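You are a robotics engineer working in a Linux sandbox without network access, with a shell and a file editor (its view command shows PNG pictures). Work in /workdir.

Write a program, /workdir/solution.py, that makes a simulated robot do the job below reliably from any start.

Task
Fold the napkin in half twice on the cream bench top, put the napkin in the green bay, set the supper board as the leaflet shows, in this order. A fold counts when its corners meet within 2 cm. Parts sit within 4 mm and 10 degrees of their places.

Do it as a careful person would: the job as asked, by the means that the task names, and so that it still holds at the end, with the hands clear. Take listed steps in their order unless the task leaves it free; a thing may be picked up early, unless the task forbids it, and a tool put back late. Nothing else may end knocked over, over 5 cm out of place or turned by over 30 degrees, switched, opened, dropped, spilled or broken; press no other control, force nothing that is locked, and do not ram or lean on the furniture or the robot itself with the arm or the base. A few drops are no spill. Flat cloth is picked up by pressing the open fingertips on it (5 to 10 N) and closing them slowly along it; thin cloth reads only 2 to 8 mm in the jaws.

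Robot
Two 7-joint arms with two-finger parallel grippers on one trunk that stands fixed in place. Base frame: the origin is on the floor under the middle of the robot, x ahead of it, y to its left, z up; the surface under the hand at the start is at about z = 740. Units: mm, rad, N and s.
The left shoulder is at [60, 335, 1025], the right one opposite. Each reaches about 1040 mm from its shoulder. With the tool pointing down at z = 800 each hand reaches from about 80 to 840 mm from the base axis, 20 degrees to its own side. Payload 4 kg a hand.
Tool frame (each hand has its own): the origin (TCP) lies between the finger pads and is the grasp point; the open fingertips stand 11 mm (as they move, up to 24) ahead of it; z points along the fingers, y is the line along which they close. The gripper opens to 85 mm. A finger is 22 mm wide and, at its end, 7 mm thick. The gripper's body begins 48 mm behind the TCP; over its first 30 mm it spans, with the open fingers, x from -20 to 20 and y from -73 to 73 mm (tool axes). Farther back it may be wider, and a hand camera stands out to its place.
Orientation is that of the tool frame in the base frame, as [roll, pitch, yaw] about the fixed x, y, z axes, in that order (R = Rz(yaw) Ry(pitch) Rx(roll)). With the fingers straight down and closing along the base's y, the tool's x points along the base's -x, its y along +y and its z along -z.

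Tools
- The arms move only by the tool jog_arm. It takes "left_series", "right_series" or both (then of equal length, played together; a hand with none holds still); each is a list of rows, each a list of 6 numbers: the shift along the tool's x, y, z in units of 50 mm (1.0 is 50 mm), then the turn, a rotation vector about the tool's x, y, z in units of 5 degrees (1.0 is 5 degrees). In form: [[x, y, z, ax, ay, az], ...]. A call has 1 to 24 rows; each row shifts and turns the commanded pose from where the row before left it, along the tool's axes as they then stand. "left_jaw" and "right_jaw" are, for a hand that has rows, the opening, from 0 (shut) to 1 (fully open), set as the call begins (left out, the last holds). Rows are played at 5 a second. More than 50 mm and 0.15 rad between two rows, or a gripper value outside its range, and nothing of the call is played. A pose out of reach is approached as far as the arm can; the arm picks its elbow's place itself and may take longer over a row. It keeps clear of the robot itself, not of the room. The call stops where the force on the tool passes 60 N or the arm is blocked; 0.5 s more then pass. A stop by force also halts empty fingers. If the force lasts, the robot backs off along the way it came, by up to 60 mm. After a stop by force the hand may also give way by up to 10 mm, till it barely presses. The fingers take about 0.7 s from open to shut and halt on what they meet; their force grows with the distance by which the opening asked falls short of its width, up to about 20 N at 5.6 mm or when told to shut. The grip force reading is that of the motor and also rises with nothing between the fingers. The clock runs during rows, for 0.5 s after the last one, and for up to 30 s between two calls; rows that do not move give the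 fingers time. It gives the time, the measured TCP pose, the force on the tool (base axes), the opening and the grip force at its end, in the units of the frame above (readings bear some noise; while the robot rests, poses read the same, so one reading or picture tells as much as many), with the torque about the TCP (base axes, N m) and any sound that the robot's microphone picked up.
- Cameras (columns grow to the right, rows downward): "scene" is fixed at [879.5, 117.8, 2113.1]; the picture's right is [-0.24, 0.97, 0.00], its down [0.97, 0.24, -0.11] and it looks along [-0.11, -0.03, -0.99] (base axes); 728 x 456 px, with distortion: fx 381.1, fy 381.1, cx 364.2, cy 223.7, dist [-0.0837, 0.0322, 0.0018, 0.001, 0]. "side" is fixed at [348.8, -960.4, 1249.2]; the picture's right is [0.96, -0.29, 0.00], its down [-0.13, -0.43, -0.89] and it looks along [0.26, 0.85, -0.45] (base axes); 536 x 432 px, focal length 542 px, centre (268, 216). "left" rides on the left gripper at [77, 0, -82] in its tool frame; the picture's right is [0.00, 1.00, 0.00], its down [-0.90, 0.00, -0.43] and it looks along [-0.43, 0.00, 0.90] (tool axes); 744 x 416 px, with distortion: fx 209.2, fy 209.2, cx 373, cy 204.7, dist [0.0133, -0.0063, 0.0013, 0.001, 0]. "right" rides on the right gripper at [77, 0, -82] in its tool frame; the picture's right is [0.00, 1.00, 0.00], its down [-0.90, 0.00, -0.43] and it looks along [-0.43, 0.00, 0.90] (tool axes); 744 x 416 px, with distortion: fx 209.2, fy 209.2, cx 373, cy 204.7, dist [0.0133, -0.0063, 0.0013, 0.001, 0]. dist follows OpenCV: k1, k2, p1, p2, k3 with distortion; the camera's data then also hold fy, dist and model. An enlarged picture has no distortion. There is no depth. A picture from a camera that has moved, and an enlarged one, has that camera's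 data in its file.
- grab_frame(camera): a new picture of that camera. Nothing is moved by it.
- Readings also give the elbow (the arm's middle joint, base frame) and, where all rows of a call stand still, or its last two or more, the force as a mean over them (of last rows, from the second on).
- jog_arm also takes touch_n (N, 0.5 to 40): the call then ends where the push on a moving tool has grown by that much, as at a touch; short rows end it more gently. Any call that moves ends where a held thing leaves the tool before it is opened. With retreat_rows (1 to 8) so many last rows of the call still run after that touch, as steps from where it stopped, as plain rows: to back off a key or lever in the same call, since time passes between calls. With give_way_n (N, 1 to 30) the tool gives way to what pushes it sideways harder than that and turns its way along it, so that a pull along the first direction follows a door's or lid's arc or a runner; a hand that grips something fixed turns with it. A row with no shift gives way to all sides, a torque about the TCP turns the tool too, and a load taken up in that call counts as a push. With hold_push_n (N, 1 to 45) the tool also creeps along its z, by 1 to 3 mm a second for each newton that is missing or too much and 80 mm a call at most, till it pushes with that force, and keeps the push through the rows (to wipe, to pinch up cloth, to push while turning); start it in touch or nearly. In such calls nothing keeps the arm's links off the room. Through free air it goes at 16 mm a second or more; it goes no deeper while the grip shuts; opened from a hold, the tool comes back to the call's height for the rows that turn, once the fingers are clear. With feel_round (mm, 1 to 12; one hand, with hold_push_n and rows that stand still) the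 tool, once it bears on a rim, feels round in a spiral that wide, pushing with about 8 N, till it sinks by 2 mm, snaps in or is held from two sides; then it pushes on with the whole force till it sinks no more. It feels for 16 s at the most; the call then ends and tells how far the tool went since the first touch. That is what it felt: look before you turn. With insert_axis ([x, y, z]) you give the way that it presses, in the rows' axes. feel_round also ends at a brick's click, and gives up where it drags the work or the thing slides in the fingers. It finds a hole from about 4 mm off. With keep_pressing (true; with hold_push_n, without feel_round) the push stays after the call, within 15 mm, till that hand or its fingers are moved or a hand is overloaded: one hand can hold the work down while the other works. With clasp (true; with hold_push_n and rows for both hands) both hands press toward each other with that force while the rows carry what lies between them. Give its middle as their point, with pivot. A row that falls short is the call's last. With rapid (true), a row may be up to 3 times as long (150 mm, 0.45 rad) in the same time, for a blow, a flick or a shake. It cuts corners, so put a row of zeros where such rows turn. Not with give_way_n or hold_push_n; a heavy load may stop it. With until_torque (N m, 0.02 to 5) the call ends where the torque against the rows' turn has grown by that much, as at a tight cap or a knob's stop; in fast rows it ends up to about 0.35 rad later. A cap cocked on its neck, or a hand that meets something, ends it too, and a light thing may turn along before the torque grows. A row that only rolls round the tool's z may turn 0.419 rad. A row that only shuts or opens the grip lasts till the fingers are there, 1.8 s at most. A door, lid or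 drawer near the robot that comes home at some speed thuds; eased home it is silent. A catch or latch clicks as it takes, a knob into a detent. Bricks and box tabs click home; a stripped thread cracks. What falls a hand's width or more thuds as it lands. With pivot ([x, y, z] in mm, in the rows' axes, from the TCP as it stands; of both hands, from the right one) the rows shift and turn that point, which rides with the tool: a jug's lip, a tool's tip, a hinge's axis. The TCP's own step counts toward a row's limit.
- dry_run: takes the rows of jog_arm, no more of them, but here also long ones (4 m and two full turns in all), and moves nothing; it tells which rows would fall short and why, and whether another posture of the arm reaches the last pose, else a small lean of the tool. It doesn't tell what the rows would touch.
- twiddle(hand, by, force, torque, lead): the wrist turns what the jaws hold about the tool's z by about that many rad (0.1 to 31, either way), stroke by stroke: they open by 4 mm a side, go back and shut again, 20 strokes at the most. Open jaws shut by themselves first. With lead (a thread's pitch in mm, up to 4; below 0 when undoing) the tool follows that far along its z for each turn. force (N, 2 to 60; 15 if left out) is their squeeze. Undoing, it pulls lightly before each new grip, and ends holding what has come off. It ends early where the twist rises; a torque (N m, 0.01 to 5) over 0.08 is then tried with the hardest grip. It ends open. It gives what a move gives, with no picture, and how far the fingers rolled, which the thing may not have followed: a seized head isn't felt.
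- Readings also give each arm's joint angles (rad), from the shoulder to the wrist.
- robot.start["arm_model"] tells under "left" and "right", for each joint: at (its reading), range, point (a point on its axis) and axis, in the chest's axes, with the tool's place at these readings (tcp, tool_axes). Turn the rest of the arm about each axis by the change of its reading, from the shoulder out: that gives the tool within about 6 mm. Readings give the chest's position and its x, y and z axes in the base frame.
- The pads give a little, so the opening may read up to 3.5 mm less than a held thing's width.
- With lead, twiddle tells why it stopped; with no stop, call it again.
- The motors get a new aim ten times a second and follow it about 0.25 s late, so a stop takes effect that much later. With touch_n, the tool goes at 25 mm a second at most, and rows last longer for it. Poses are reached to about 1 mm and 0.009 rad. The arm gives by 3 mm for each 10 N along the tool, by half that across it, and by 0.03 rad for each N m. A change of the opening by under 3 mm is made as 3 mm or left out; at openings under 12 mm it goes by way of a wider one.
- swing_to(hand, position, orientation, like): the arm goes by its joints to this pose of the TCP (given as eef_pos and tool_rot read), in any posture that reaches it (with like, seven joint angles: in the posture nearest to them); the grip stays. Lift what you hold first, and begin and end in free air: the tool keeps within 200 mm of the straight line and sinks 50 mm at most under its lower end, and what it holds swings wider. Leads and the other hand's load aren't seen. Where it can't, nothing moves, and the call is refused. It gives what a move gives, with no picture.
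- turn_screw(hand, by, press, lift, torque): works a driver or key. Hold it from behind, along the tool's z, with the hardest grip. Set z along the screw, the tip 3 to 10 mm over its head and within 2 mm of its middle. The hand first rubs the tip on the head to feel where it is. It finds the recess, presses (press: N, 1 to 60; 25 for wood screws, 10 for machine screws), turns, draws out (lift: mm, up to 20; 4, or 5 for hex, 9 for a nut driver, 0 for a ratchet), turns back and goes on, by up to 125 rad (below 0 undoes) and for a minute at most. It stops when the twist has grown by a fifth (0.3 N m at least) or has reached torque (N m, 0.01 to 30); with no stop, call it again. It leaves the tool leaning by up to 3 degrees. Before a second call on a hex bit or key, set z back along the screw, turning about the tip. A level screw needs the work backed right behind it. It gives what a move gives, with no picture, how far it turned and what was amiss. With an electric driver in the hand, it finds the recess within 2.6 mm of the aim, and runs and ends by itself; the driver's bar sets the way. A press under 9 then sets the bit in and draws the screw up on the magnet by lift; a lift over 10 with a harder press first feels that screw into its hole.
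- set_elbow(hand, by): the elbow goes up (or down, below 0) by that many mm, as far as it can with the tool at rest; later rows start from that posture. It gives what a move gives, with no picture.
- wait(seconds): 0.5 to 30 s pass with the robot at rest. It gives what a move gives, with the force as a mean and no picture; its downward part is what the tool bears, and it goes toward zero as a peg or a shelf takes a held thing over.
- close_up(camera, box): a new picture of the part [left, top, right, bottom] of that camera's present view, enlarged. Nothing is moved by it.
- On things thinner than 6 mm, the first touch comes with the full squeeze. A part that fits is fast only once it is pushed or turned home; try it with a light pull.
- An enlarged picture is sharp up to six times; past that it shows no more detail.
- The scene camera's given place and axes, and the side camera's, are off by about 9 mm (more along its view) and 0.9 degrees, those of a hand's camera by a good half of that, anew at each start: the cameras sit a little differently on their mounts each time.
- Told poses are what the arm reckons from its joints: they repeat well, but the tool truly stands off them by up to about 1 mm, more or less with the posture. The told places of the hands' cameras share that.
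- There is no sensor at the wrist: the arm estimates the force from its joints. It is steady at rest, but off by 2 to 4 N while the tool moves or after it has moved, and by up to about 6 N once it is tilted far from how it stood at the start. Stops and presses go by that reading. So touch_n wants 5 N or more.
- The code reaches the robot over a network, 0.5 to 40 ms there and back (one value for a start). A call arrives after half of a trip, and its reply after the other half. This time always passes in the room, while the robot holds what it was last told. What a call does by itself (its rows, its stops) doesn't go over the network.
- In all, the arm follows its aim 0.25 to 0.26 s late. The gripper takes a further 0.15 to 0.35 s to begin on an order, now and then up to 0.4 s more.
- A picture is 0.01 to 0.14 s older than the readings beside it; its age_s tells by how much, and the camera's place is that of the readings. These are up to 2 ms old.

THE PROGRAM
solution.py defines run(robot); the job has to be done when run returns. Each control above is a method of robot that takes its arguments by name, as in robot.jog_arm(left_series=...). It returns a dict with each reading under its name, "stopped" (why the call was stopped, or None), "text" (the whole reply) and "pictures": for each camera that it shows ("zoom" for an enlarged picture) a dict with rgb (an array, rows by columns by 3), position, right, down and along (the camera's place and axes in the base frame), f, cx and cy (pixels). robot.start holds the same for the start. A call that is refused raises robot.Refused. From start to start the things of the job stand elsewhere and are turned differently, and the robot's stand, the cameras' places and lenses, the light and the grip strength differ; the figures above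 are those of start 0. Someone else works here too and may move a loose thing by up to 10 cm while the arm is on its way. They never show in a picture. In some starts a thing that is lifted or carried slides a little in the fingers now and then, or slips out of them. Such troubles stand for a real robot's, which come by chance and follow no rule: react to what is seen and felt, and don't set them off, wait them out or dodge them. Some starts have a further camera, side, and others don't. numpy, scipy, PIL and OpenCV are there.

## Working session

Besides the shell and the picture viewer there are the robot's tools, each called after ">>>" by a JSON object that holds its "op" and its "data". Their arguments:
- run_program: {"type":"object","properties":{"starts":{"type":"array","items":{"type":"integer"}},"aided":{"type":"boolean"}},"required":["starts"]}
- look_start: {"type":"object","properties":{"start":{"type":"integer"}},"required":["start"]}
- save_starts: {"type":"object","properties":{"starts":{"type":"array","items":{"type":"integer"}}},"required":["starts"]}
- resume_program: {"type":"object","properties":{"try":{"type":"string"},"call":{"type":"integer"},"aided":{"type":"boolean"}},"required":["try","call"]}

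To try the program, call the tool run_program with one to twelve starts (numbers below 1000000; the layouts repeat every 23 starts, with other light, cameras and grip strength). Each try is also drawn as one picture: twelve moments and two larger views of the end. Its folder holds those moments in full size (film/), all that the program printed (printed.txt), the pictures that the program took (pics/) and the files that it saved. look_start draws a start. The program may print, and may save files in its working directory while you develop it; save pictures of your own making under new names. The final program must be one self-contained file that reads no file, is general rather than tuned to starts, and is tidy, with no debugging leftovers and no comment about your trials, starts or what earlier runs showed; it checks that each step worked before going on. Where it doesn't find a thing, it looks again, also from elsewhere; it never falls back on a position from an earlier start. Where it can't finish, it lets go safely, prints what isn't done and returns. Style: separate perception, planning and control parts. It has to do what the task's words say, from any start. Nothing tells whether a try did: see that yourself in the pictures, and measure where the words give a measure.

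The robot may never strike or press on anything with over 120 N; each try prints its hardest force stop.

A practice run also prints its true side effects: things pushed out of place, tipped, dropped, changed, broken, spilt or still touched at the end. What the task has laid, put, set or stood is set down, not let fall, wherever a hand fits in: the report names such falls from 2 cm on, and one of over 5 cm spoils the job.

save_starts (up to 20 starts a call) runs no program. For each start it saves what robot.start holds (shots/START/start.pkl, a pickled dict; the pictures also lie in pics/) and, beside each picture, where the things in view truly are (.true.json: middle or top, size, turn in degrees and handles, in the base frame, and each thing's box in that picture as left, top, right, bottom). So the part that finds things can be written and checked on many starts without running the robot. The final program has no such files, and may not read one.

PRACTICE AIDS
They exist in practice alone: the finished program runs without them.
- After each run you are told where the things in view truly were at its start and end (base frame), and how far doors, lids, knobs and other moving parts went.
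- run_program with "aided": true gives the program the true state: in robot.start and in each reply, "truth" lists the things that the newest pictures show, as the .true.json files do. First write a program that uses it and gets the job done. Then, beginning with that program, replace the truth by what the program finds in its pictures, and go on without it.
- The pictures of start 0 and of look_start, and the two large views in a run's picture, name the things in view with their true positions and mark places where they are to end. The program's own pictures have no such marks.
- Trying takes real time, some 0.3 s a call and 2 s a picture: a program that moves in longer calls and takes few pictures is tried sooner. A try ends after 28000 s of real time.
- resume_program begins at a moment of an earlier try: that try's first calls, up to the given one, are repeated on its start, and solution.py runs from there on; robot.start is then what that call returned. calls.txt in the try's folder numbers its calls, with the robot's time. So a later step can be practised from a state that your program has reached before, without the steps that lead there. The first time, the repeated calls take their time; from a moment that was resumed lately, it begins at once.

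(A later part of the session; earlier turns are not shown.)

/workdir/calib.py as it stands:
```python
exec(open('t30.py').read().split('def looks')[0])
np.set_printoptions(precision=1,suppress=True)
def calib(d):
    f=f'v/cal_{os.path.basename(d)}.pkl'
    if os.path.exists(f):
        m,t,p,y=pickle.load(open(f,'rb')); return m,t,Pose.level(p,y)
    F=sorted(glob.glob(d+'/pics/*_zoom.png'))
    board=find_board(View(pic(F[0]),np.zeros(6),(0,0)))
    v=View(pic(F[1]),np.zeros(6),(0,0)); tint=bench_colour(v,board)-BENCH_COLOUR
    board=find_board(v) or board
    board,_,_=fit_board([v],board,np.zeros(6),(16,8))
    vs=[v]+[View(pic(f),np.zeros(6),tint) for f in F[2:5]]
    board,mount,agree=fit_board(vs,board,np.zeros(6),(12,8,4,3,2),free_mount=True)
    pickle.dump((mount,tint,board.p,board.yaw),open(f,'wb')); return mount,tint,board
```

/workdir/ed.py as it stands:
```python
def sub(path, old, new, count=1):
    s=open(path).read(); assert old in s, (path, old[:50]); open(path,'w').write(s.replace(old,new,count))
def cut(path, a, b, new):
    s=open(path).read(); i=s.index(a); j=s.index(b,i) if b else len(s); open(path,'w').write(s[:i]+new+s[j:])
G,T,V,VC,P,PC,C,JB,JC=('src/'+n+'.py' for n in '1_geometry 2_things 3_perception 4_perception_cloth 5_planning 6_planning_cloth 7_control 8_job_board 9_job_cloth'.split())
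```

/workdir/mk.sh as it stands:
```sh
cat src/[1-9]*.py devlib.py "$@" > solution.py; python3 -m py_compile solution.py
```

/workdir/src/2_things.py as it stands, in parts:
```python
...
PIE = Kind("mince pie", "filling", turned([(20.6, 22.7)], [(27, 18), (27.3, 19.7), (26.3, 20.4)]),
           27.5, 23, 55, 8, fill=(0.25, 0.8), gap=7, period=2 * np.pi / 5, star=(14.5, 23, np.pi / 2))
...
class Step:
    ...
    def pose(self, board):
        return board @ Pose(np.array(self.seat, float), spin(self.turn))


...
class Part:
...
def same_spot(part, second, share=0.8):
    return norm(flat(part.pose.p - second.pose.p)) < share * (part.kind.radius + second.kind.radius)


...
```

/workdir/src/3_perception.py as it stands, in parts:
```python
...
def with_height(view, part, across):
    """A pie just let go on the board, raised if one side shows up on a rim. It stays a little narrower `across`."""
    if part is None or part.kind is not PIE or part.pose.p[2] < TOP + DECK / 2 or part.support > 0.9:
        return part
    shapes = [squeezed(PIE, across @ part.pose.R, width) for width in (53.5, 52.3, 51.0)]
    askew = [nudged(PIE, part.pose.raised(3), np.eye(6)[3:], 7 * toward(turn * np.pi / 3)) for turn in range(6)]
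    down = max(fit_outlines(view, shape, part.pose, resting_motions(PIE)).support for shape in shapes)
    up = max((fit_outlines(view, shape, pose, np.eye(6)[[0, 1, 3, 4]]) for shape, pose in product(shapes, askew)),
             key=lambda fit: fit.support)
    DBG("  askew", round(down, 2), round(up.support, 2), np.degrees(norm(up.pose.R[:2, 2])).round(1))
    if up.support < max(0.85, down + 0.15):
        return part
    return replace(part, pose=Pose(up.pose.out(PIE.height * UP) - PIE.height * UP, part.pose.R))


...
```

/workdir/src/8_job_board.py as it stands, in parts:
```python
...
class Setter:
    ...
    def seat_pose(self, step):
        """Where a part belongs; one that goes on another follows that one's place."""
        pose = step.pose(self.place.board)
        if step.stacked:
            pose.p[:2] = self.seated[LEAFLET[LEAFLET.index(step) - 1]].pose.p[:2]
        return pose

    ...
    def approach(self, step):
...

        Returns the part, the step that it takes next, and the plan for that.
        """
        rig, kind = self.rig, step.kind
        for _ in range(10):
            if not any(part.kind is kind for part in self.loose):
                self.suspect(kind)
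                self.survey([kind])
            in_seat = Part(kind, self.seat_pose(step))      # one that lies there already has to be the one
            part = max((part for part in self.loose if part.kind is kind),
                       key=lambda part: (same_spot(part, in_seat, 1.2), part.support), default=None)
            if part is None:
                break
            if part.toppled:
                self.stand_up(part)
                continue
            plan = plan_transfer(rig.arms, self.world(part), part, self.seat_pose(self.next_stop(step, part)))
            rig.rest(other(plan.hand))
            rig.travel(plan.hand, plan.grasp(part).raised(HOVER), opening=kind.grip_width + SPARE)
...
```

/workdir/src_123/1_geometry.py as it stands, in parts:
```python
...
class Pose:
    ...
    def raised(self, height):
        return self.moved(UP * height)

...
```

```bash
cd /workdir; python3 - <<'E'
from ed import *
sub(V,"part.pose.raised(3), np.eye(6)[3:]","part.pose.raised(3.5), np.eye(6)[3:]")
sub(JB,'''            in_seat = Part(kind, self.seat_pose(step))      # one that lies there already has to be the one
''','''            in_seat = Part(kind, self.seat_pose(step))      # of the two pies, one that blocks this seat goes first
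''')
sub(JB,"key=lambda part: (same_spot(part, in_seat, 1.2), part.support)","key=lambda part: (kind is PIE and same_spot(part, in_seat, 1.2), part.support)")
E
timeout 200 python3 t61.py 126 | grep -v "126_175 [12]"; sh mk.sh e125.py
```

```text
126_167 084 pie0 d185 [0.65, 0.94, 8.7] [-2.   1.3  3.5] UP 0.2s
126_167 132 pie1 d180 [0.58, 1.0, 7.4] [ 1.1 -1.1  3.5] UP 0.3s
126_167 137 pie1 d180 [0.61, 1.0, 9.6] [ 1.6 -0.9  3.5] UP 0.2s
126_175 096 pie0 d183 [0.62, 0.92, 8.7] [-2.   1.1  3.5] UP 0.2s
126_709 099 pie0 d184 [0.63, 0.91, 8.3] [-1.4  0.6  3.5] UP 0.2s
126_709 123 pie0 d182 [0.64, 0.93, 8.2] [-1.4  0.7  3.5] UP 0.2s
126_709 256 pie1 d179 [0.57, 1.0, 8.8] [ 0.2 -1.8  3.5] UP 0.2s
126_709 261 pie1 d181 [0.56, 1.0, 9.0] [ 0.3 -1.8  3.5] UP 0.2s
126_710 087 pie0 d192 [0.72, 1.0, 8.3] [ 1.8 -0.   3.5] UP 0.2s
126_710 132 pie1 d179 [0.55, 1.0, 8.7] [-1.  -1.   3.5] UP 0.2s
126_710 138 pie1 d181 [0.55, 1.0, 8.3] [-0.8 -0.8  3.5] UP 0.3s
```

>>> {"op": "run_program", "data": {"starts": [167,175,176,709,710,714], "aided": true}}

```text
start 167: the program ran to its end; ended at 183 s after 166 calls; force stops 0; side effects: none; picture: runs/127_start167/film.png
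truly, at the start (base frame, mm): napkin middle [654.0, 384.0, 755.0], its own corners [[666.0, 423.0, 741.0], [736.0, 400.0, 748.0], [720.0, 277.0, 742.0], [533.0, 435.0, 741.0]], 34% lying open; cream bench top top [840.0, 130.0, 740.0], turned -90.0 degrees; green bay top [730.0, 60.0, 752.0], turned -90.0 degrees; milk bottle middle [773.0, -344.0, 786.0], turned 29.0 degrees; candle holder middle [575.0, 221.0, 757.0], turned -179.0 degrees; clementine middle [559.0, -67.0, 760.0], turned -16.0 degrees; mince pie middle [558.0, -204.0, 751.0], turned 167.0 degrees; mince pie middle [630.0, -401.0, 751.0], turned -57.0 degrees; candle middle [594.0, -136.0, 766.0], turned -63.0 degrees; candle ring middle [549.0, 19.0, 744.0], turned 142.0 degrees; carrot middle [648.0, -315.0, 749.0], turned -11.0 degrees; candle rest middle [555.0, -290.0, 748.0], turned -90.0 degrees; supper board middle [730.0, -40.0, 753.0], turned -90.0 degrees
truly, at the end (base frame, mm): napkin middle [654.0, 384.0, 755.0], its own corners [[666.0, 423.0, 741.0], [736.0, 400.0, 748.0], [720.0, 277.0, 742.0], [533.0, 435.0, 741.0]], 34% lying open; cream bench top top [840.0, 130.0, 740.0], turned -90.0 degrees; green bay top [730.0, 60.0, 752.0], turned -90.0 degrees; milk bottle middle [773.0, -344.0, 786.0], turned 29.0 degrees; candle holder middle [575.0, 221.0, 757.0], turned -179.0 degrees; clementine middle [559.0, -67.0, 760.0], turned -16.0 degrees; mince pie middle [718.0, -201.0, 763.0], turned -162.0 degrees; mince pie middle [719.0, -89.0, 763.0], turned -19.0 degrees; candle middle [594.0, -136.0, 766.0], turned -63.0 degrees; candle ring middle [549.0, 19.0, 744.0], turned 142.0 degrees; carrot middle [648.0, -315.0, 749.0], turned -11.0 degrees; supper board middle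 [730.0, -40.0, 753.0], turned -90.0 degrees; candle rest middle [555.0, -290.0, 748.0], turned -90.0 degrees; leaflet middle [998.0, -91.0, 873.0], turned -98.0 degrees

start 175: the program ran to its end; ended at 203 s after 200 calls; force stops 0; side effects: none; picture: runs/127_start175/film.png
truly, at the start (base frame, mm): napkin middle [694.0, 251.0, 756.0], its own corners [[720.0, 286.0, 741.0], [774.0, 223.0, 747.0], [716.0, 141.0, 741.0], [591.0, 336.0, 741.0]], 36% lying open; cream bench top top [840.0, 30.0, 740.0], turned -90.0 degrees; green bay top [730.0, -40.0, 752.0], turned -90.0 degrees; milk bottle middle [871.0, -485.0, 786.0], turned -128.0 degrees; candle holder middle [554.0, -31.0, 757.0], turned -26.0 degrees; clementine middle [560.0, -184.0, 760.0], turned -33.0 degrees; mince pie middle [750.0, -488.0, 751.0], turned 84.0 degrees; mince pie middle [547.0, -307.0, 751.0], turned 68.0 degrees; candle middle [859.0, -392.0, 766.0], turned 101.0 degrees; candle ring middle [519.0, 95.0, 744.0], turned -33.0 degrees; carrot middle [756.0, -383.0, 749.0], turned -1.0 degrees; candle rest middle [555.0, -390.0, 748.0], turned -90.0 degrees; supper board middle [730.0, -140.0, 753.0], turned -90.0 degrees
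truly, at the end (base frame, mm): napkin middle [694.0, 251.0, 756.0], its own corners [[720.0, 286.0, 741.0], [774.0, 223.0, 747.0], [716.0, 141.0, 741.0], [591.0, 336.0, 741.0]], 36% lying open; cream bench top top [840.0, 30.0, 740.0], turned -90.0 degrees; green bay top [730.0, -40.0, 752.0], turned -90.0 degrees; milk bottle middle [871.0, -485.0, 786.0], turned -128.0 degrees; candle holder middle [554.0, -31.0, 757.0], turned -26.0 degrees; clementine middle [560.0, -184.0, 760.0], turned -33.0 degrees; mince pie middle [717.0, -300.0, 763.0], turned 125.0 degrees; mince pie middle [719.0, -189.0, 763.0], turned 127.0 degrees; candle middle [859.0, -392.0, 766.0], turned 101.0 degrees; candle ring middle [519.0, 95.0, 744.0], turned -33.0 degrees; carrot middle [756.0, -383.0, 749.0], turned -1.0 degrees; supper board middle [730.0, -140.0, 753.0], turned -90.0 degrees; candle rest middle [555.0, -390.0, 748.0], turned -90.0 degrees; leaflet middle [961.0, -51.0, 873.0], turned -92.0 degrees

start 176: the program ran to its end; ended at 294 s after 272 calls; force stops 0; side effects: none; picture: runs/127_start176/film.png
truly, at the start (base frame, mm): napkin middle [678.0, 380.0, 755.0], its own corners [[689.0, 426.0, 741.0], [766.0, 390.0, 741.0], [739.0, 265.0, 741.0], [550.0, 437.0, 741.0]], 35% lying open; cream bench top top [840.0, 130.0, 740.0], turned -90.0 degrees; green bay top [739.0, -119.0, 752.0], turned 85.0 degrees; milk bottle middle [865.0, -383.0, 786.0], turned -39.0 degrees; candle holder middle [581.0, 87.0, 757.0], turned -80.0 degrees; clementine middle [540.0, -89.0, 760.0], turned -168.0 degrees; mince pie middle [696.0, -371.0, 751.0], turned 137.0 degrees; mince pie middle [575.0, -176.0, 751.0], turned -79.0 degrees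; candle middle [511.0, -29.0, 766.0], turned -147.0 degrees; candle ring middle [562.0, 232.0, 744.0], turned -71.0 degrees; carrot middle [727.0, -264.0, 749.0], turned 0.0 degrees; candle rest middle [555.0, -290.0, 748.0], turned -90.0 degrees; supper board middle [748.0, -19.0, 753.0], turned 85.0 degrees
truly, at the end (base frame, mm): napkin middle [678.0, 380.0, 755.0], its own corners [[689.0, 426.0, 741.0], [766.0, 390.0, 741.0], [739.0, 265.0, 741.0], [550.0, 437.0, 741.0]], 35% lying open; cream bench top top [840.0, 130.0, 740.0], turned -90.0 degrees; green bay top [739.0, -119.0, 752.0], turned 85.0 degrees; milk bottle middle [865.0, -383.0, 786.0], turned -39.0 degrees; candle holder middle [581.0, 87.0, 757.0], turned -80.0 degrees; clementine middle [540.0, -89.0, 760.0], turned -168.0 degrees; mince pie middle [765.0, 30.0, 763.0], turned 157.0 degrees; mince pie middle [774.0, 139.0, 763.0], turned -60.0 degrees; candle middle [511.0, -29.0, 766.0], turned -147.0 degrees; candle ring middle [562.0, 232.0, 744.0], turned -71.0 degrees; carrot middle [727.0, -264.0, 749.0], turned 0.0 degrees; supper board middle [748.0, -19.0, 753.0], turned 85.0 degrees; leaflet middle [991.0, -79.0, 873.0], turned -89.0 degrees

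start 709: the program ran to its end; ended at 284 s after 290 calls; force stops 0; side effects: none; picture: runs/127_start709/film.png
truly, at the start (base frame, mm): napkin middle [673.0, -253.0, 755.0], its own corners [[713.0, -270.0, 741.0], [672.0, -335.0, 744.0], [583.0, -325.0, 741.0], [705.0, -115.0, 743.0]], 33% lying open; cream bench top top [615.0, -573.0, 740.0], turned -135.0 degrees; green bay top [488.0, -544.0, 752.0], turned -135.0 degrees; milk bottle middle [234.0, -914.0, 786.0], turned 90.0 degrees; candle holder middle [387.0, -404.0, 757.0], turned -137.0 degrees; clementine middle [302.0, -497.0, 760.0], turned -101.0 degrees; mince pie middle [97.0, -780.0, 751.0], turned -143.0 degrees; mince pie middle [205.0, -598.0, 751.0], turned -124.0 degrees; candle middle [335.0, -950.0, 766.0], turned -99.0 degrees; candle ring middle [519.0, -333.0, 744.0], turned 3.0 degrees; carrot middle [244.0, -808.0, 749.0], turned -32.0 degrees; candle rest middle [117.0, -668.0, 748.0], turned -135.0 degrees; supper board middle [417.0, -615.0, 753.0], turned -135.0 degrees
truly, at the end (base frame, mm): napkin middle [673.0, -253.0, 755.0], its own corners [[713.0, -270.0, 741.0], [672.0, -335.0, 744.0], [583.0, -325.0, 741.0], [705.0, -115.0, 743.0]], 33% lying open; cream bench top top [615.0, -573.0, 740.0], turned -135.0 degrees; green bay top [488.0, -544.0, 752.0], turned -135.0 degrees; milk bottle middle [234.0, -914.0, 786.0], turned 90.0 degrees; candle holder middle [387.0, -404.0, 757.0], turned -137.0 degrees; clementine middle [302.0, -497.0, 760.0], turned -101.0 degrees; mince pie middle [295.0, -719.0, 763.0], turned -134.0 degrees; mince pie middle [373.0, -642.0, 763.0], turned -63.0 degrees; candle middle [335.0, -950.0,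 766.0], turned -99.0 degrees; candle ring middle [519.0, -333.0, 744.0], turned 3.0 degrees; carrot middle [244.0, -808.0, 749.0], turned -32.0 degrees; supper board middle [417.0, -615.0, 753.0], turned -135.0 degrees; candle rest middle [117.0, -668.0, 748.0], turned -135.0 degrees; leaflet middle [608.0, -819.0, 873.0], turned -129.0 degrees

start 710: the program ran to its end; ended at 283 s after 271 calls; force stops 0; side effects: none; picture: runs/127_start710/film.png
truly, at the start (base frame, mm): napkin middle [271.0, 755.0, 755.0], its own corners [[268.0, 787.0, 741.0], [343.0, 790.0, 741.0], [352.0, 726.0, 741.0], [134.0, 715.0, 741.0]], 34% lying open; cream bench top top [538.0, 650.0, 740.0], turned -45.0 degrees; green bay top [509.0, 523.0, 752.0], turned -45.0 degrees; milk bottle middle [853.0, 280.0, 786.0], turned -74.0 degrees; candle holder middle [394.0, 418.0, 757.0], turned -51.0 degrees; clementine middle [457.0, 303.0, 760.0], turned -57.0 degrees; mince pie middle [801.0, 138.0, 751.0], turned -145.0 degrees; mince pie middle [539.0, 239.0, 751.0], turned -28.0 degrees; candle middle [716.0, 117.0, 766.0], turned 134.0 degrees; candle ring middle [382.0, 347.0, 744.0], turned -43.0 degrees; carrot middle [766.0, 202.0, 749.0], turned 48.0 degrees; supper board middle [580.0, 452.0, 753.0], turned -45.0 degrees; candle rest middle [633.0, 152.0, 748.0], turned -45.0 degrees
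truly, at the end (base frame, mm): napkin middle [271.0, 755.0, 755.0], its own corners [[268.0, 787.0, 741.0], [343.0, 790.0, 741.0], [352.0, 726.0, 741.0], [134.0, 715.0, 741.0]], 34% lying open; cream bench top top [538.0, 650.0, 740.0], turned -45.0 degrees; green bay top [509.0, 523.0, 752.0], turned -45.0 degrees; milk bottle middle [853.0, 280.0, 786.0], turned -74.0 degrees; candle holder middle [394.0, 418.0, 757.0], turned -51.0 degrees; clementine middle [457.0, 303.0, 760.0], turned -57.0 degrees; mince pie middle [684.0, 331.0, 763.0], turned -117.0 degrees; mince pie middle [606.0, 408.0, 763.0], turned -43.0 degrees; candle middle [716.0, 117.0, 766.0], turned 134.0 degrees; candle ring middle [382.0, 347.0, 744.0], turned -43.0 degrees; carrot middle [766.0, 202.0, 749.0], turned 48.0 degrees; supper board middle [580.0, 452.0, 753.0], turned -45.0 degrees; candle rest middle [633.0, 152.0, 748.0], turned -45.0 degrees; leaflet middle [850.0, 572.0, 873.0], turned -46.0 degrees

start 714: the program ran to its end; ended at 281 s after 288 calls; force stops 0; side effects: none; picture: runs/127_start714/film.png
truly, at the start (base frame, mm): napkin middle [280.0, 704.0, 754.0], its own corners [[283.0, 758.0, 741.0], [367.0, 730.0, 750.0], [384.0, 621.0, 742.0], [143.0, 700.0, 741.0]], 36% lying open; cream bench top top [573.0, 615.0, 740.0], turned -45.0 degrees; green bay top [545.0, 488.0, 752.0], turned -45.0 degrees; milk bottle middle [797.0, 117.0, 786.0], turned 117.0 degrees; candle holder middle [438.0, 373.0, 757.0], turned 46.0 degrees; clementine middle [485.0, 300.0, 760.0], turned -23.0 degrees; mince pie middle [543.0, 239.0, 751.0], turned -53.0 degrees; mince pie middle [587.0, 159.0, 751.0], turned 54.0 degrees; candle middle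 [658.0, 185.0, 766.0], turned 51.0 degrees; candle ring middle [358.0, 395.0, 744.0], turned 169.0 degrees; carrot middle [764.0, 202.0, 749.0], turned 40.0 degrees; supper board middle [615.0, 417.0, 753.0], turned -45.0 degrees; leaflet middle [821.0, 586.0, 873.0], turned -53.0 degrees; candle rest middle [668.0, 117.0, 748.0], turned -45.0 degrees
truly, at the end (base frame, mm): napkin middle [280.0, 704.0, 754.0], its own corners [[283.0, 758.0, 741.0], [367.0, 730.0, 750.0], [384.0, 621.0, 742.0], [143.0, 700.0, 741.0]], 36% lying open; cream bench top top [573.0, 615.0, 740.0], turned -45.0 degrees; green bay top [545.0, 488.0, 752.0], turned -45.0 degrees; milk bottle middle [797.0, 117.0, 786.0], turned 117.0 degrees; candle holder middle [438.0, 373.0, 757.0], turned 46.0 degrees; clementine middle [485.0, 300.0, 760.0], turned -23.0 degrees; mince pie middle [720.0, 295.0, 763.0], turned -116.0 degrees; mince pie middle [642.0, 374.0, 763.0], turned 27.0 degrees; candle middle [658.0, 185.0, 766.0], turned 51.0 degrees; candle ring middle [358.0, 395.0, 744.0], turned 169.0 degrees; carrot middle [764.0, 202.0, 749.0], turned 40.0 degrees; supper board middle [615.0, 417.0, 753.0], turned -45.0 degrees; candle rest middle [668.0, 117.0, 748.0], turned -45.0 degrees; leaflet middle [821.0, 586.0, 873.0], turned -53.0 degrees
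```

```bash
cd /workdir; for d in runs/127_*; do echo "== ${d##*start}"; grep -E "^RES|askew|hold |failed|lost" $d/log.txt | sed 's/array//g; s/  */ /g; s/ w \[.*//' | cut -c1-130; done
```

```text
== 167
RES off [4.0, 0, 0]
 hold 48.4 2.1 (([0.2, 0.7, 0. ]), 0.86)
 askew 1.0 1.0 1.9
RES seat true [-1. 1. -0.2] seen [-1. 0.8 0. ] 0.0
RES off [-3.9999999999999996, 0, 0]
 hold 48.7 4.2 (([ 0.2, -0.3, -0. ]), 0.95)
 lost or unseen 48.7 [ 712.5 -202.7 769.3]
RES seat true [-111. 1. -0.2] seen None None
 hold 48.7 1.8 (([ 0.6, -0.2, 0. ]), 0.84)
RES seat true [ 1. -0. -0.2] seen [0.6 0.2 0. ] 0.0
== 175
RES off [3.4, 0, 0]
 hold 48.7 1.5 (([ 0.3, -0.2, 0. ]), 0.97)
 askew 1.0 1.0 1.9
RES seat true [-1. 1. -0.2] seen [-1. 1.2 0. ] 0.0
RES off [-4.6, 0, 0]
 hold 49.1 1.8 (([0.2, 0.1, 0. ]), 0.89)
 askew 0.57 1.0 7.8
RES seat true [ 1. -4. 3.8] seen [ 0.5 -1.8 3.5] 0.0
 hold 47.7 2.9 (([1.1, 0.2, 0.1]), 0.4)
RES bench true [-111. 1. -0.2] seen [188.6 32.5 -12. ] 0.0
 hold 48.1 2.8 (([ 0.2, -0.3, 0. ]), 0.82)
RES seat true [ 0. -1. -0.2] seen [ 0.1 -0.7 0. ] 0.0
== 176
RES off [4.6, 0, 0]
 hold 48.8 2.3 (([0.2, 0.8, 0.1]), 0.94)
 askew 0.8 1.0 8.6
RES seat true [ 2.9 -2.7 2.8] seen [ 1.6 -1.4 3.5] 0.0
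 hold 48.8 1.8 (([-0.1, 0.7, -0. ]), 0.49)
RES bench true [-221.1 170.4 -12.2] seen [-404.2 31.5 -12. ] 0.0
 hold 48.8 1.9 (([0.4, 0.7, 0.2]), 0.93)
RES seat true [ 0.7 -0.9 -0.2] seen [ 0.1 -0.7 0. ] 0.0
RES off [-3.3999999999999995, 0, 0]
 hold 48.8 2.4 (([-0. , 0.6, 0. ]), 0.92)
 askew 0.59 1.0 6.1
RES seat true [1. 0.7 2.8] seen [ 0.5 -0.1 3.5] 0.0
 hold 48.8 2.2 (([0.4, 0.7, 0.1]), 0.51)
RES bench true [-109.3 -0.9 -0.2] seen [-329.7 170.1 -12. ] 0.0
 hold 49.2 1.7 (([-0. , 1.2, -0. ]), 0.94)
RES seat true [ 0.1 -0.4 -0.2] seen [-0. 0. 0.] 0.0
== 709
RES off [4.0, 0, 0]
 hold 49.1 2.5 (([ 0.4, -0.8, 0. ]), 0.92)
 askew 0.61 0.93 8.6
RES seat true [-2.2 2.8 2.8] seen [-1.8 1.4 3.5] 0.0
 pick failed None 67.6 [ 0.1 0.3 25.4]
 hold 48.8 2.5 (([2.2, 0.5, 0. ]), 0.51)
RES bench true [ 88.3 -149.9 -12.2] seen [ 291.3 -102.4 -12. ] 0.0
 hold 48.8 2.5 (([ 0.4, -1.3, -0. ]), 0.91)
RES seat true [ 0.6 -0. -0.2] seen [ 0.1 -0.1 0. ] 0.0
RES off [-3.9999999999999996, 0, 0]
 hold 49.1 1.4 (([-0.2, -0.3, 0. ]), 0.93)
 askew 0.57 1.0 8.0
RES seat true [-1.2 -2.1 2.8] seen [-0.5 -0.7 3.5] 0.0
 hold 48.4 1.6 (([ 1.7, -1.3, -0. ]), 0.46)
RES bench true [-109.4 -0. -0.2] seen [ 181.3 -103.8 -12. ] 0.0
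 hold 48.8 2.9 (([ 0.5, -1.7, -0. ]), 0.94)
RES seat true [ 0.2 -0.7 -0.2] seen [ 0.1 -0.7 0. ] 0.0
== 710
RES off [4.0, 0, 0]
 hold 48.9 1.0 (([ 0.2, -0.1, 0.1]), 0.99)
 askew 0.75 1.0 7.8
RES seat true [2.7 2.1 2.8] seen [1.5 0.6 3.5] 0.0
 hold 47.5 1.2 (([-0. , 0.4, -0. ]), 0.51)
RES bench true [ 72. -167.6 -12.2] seen [330.6 -52.1 -12. ] 0.0
 hold 48.3 2.9 (([-0.1, 0.4, 0. ]), 0.97)
RES seat true [-0.1 -0.7 -0.2] seen [-0.1 -0.8 0. ] 0.0
RES off [-3.9999999999999996, 0, 0]
 hold 48.9 2.1 (([0.4, 0.3, 0.1]), 0.75)
 askew 0.6 0.99 9.1
RES seat true [-3.3 -2.8 3.8] seen [-1.6 -2.2 3.5] 0.0
 hold 47.5 2.2 (([0.9, 1. , 0.2]), 0.48)
RES bench true [-110.1 -0.7 -0.2] seen [221. -51.8 -12. ] 0.0
 hold 48.3 1.7 (([0.4, 0.2, 0.1]), 0.74)
 askew 0.98 1.0 3.7
RES seat true [-0.5 -0. -0.2] seen [-0.6 -0.4 0. ] 0.0
== 714
RES off [4.0, 0, 0]
 pick failed None 67.2 [-0.5 -0.4 25.2]
 hold 49.2 2.0 (([ 0.2, -0.3, -0. ]), 0.93)
 askew 0.71 0.99 6.2
RES seat true [ 2. -0. 2.8] seen [1.2 0.4 3.5] 0.0
 hold 49.2 2.2 (([ 0. , -0.8, -0. ]), 0.54)
RES bench true [ 59.3 -129.4 -12.2] seen [ 113.9 -188.6 -12. ] 0.0
 hold 48.8 2.0 (([ 0.3, -0.7, -0. ]), 0.97)
RES seat true [-0.8 -0. -0.2] seen [0.2 0.4 0. ] 0.0
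RES off [-3.9999999999999996, 0, 0]
 hold 49.5 1.3 (([ 0.3, -0.1, -0. ]), 0.94)
 askew 0.55 1.0 8.6
RES seat true [-3.3 -1.4 2.8] seen [-1.4 -0.5 3.5] 0.0
 hold 49.5 1.2 (([ 1.6, -0.8, -0. ]), 0.43)
RES bench true [-110.8 -0. -0.2] seen [ -49. -130.3 -12. ] 0.0
 hold 49.5 1.8 (([ 0.1, 0.3, -0. ]), 0.93)
RES seat true [ 0.2 -0.7 -0.2] seen [ 0.2 -0.3 0. ] 0.0
```

```bash
cd /workdir; cp -r src src_128; python3 final.py; grep -n "DBG\|truth\|open(\|Spy" solution.py | head; cp solution.py sol_128.py; diff sol_123.py sol_128.py; sed -n 1,32p solution.py
```

```text
undefined set()
unused set()
lines 2823 longest 139
252,253c252,253
< def same_spot(part, second):
<     return norm(flat(part.pose.p - second.pose.p)) < 0.8 * (part.kind.radius + second.kind.radius)
---
> def same_spot(part, second, share=0.8):
>     return norm(flat(part.pose.p - second.pose.p)) < share * (part.kind.radius + second.kind.radius)
679a680,693
> def with_height(view, part, across):
>     """A pie just let go on the board, raised if one side shows up on a rim. It stays a little narrower `across`."""
>     if part is None or part.kind is not PIE or part.pose.p[2] < TOP + DECK / 2 or part.support > 0.9:
>         return part
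>     shapes = [squeezed(PIE, across @ part.pose.R, width) for width in (53.5, 52.3, 51.0)]
>     askew = [nudged(PIE, part.pose.raised(3.5), np.eye(6)[3:], 7 * toward(turn * np.pi / 3)) for turn in range(6)]
>     down = max(fit_outlines(view, shape, part.pose, resting_motions(PIE)).support for shape in shapes)
>     up = max((fit_outlines(view, shape, pose, np.eye(6)[[0, 1, 3, 4]]) for shape, pose in product(shapes, askew)),
>              key=lambda fit: fit.support)
>     if up.support < max(0.85, down + 0.15):
>         return part
>     return replace(part, pose=Pose(up.pose.out(PIE.height * UP) - PIE.height * UP, part.pose.R))
> 
> 
2133c2147
<     def sight(self, hand, part):
---
>     def sight(self, hand, part, released=False):
2136c2150,2153
<         return with_ends(view, with_star_turn(view, track_part(view, part, resting_motions(part.kind, part.toppled))))
---
>         seen = track_part(view, part, resting_motions(part.kind, part.toppled))
>         if released:
>             seen = with_height(view, seen, self.rig.pose(hand).R[:, 1])
>         return with_ends(view, with_star_turn(view, seen))
2180a2198
>             in_seat = Part(kind, self.seat_pose(step))      # of the two pies, one that blocks this seat goes first
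2182c2200
<                        key=lambda part: part.support, default=None)
---
>                        key=lambda part: (kind is PIE and same_spot(part, in_seat, 1.2), part.support), default=None)
2330c2348
<         part = self.sight(hand, Part(step.kind, self.seat_pose(hold.step)))
---
>         part = self.sight(hand, Part(step.kind, self.seat_pose(hold.step)), released=True)
"""Folds a napkin twice, lays it in the green bay and sets the supper board.

Parts of this file: geometry, knowledge of the things, perception, planning, control, the job.
Lengths are in mm and angles in rad. Heights named z count from the floor, others from the bench.
"""
from contextlib import suppress
from dataclasses import dataclass, replace
from itertools import permutations, product

import cv2
import numpy as np
from scipy.optimize import least_squares
from scipy.spatial.transform import Rotation

# ======================================================================================
# Geometry
# ======================================================================================

TOP = 740.0
UP = np.array([0.0, 0.0, 1.0])
HANDS = ("left", "right")
SIDES = (1, -1)     # the sign of y on each hand's side


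class Failure(Exception):
    """A step could not be done."""


class Unfolded(Failure):
    """The napkin has lost its folds."""
```

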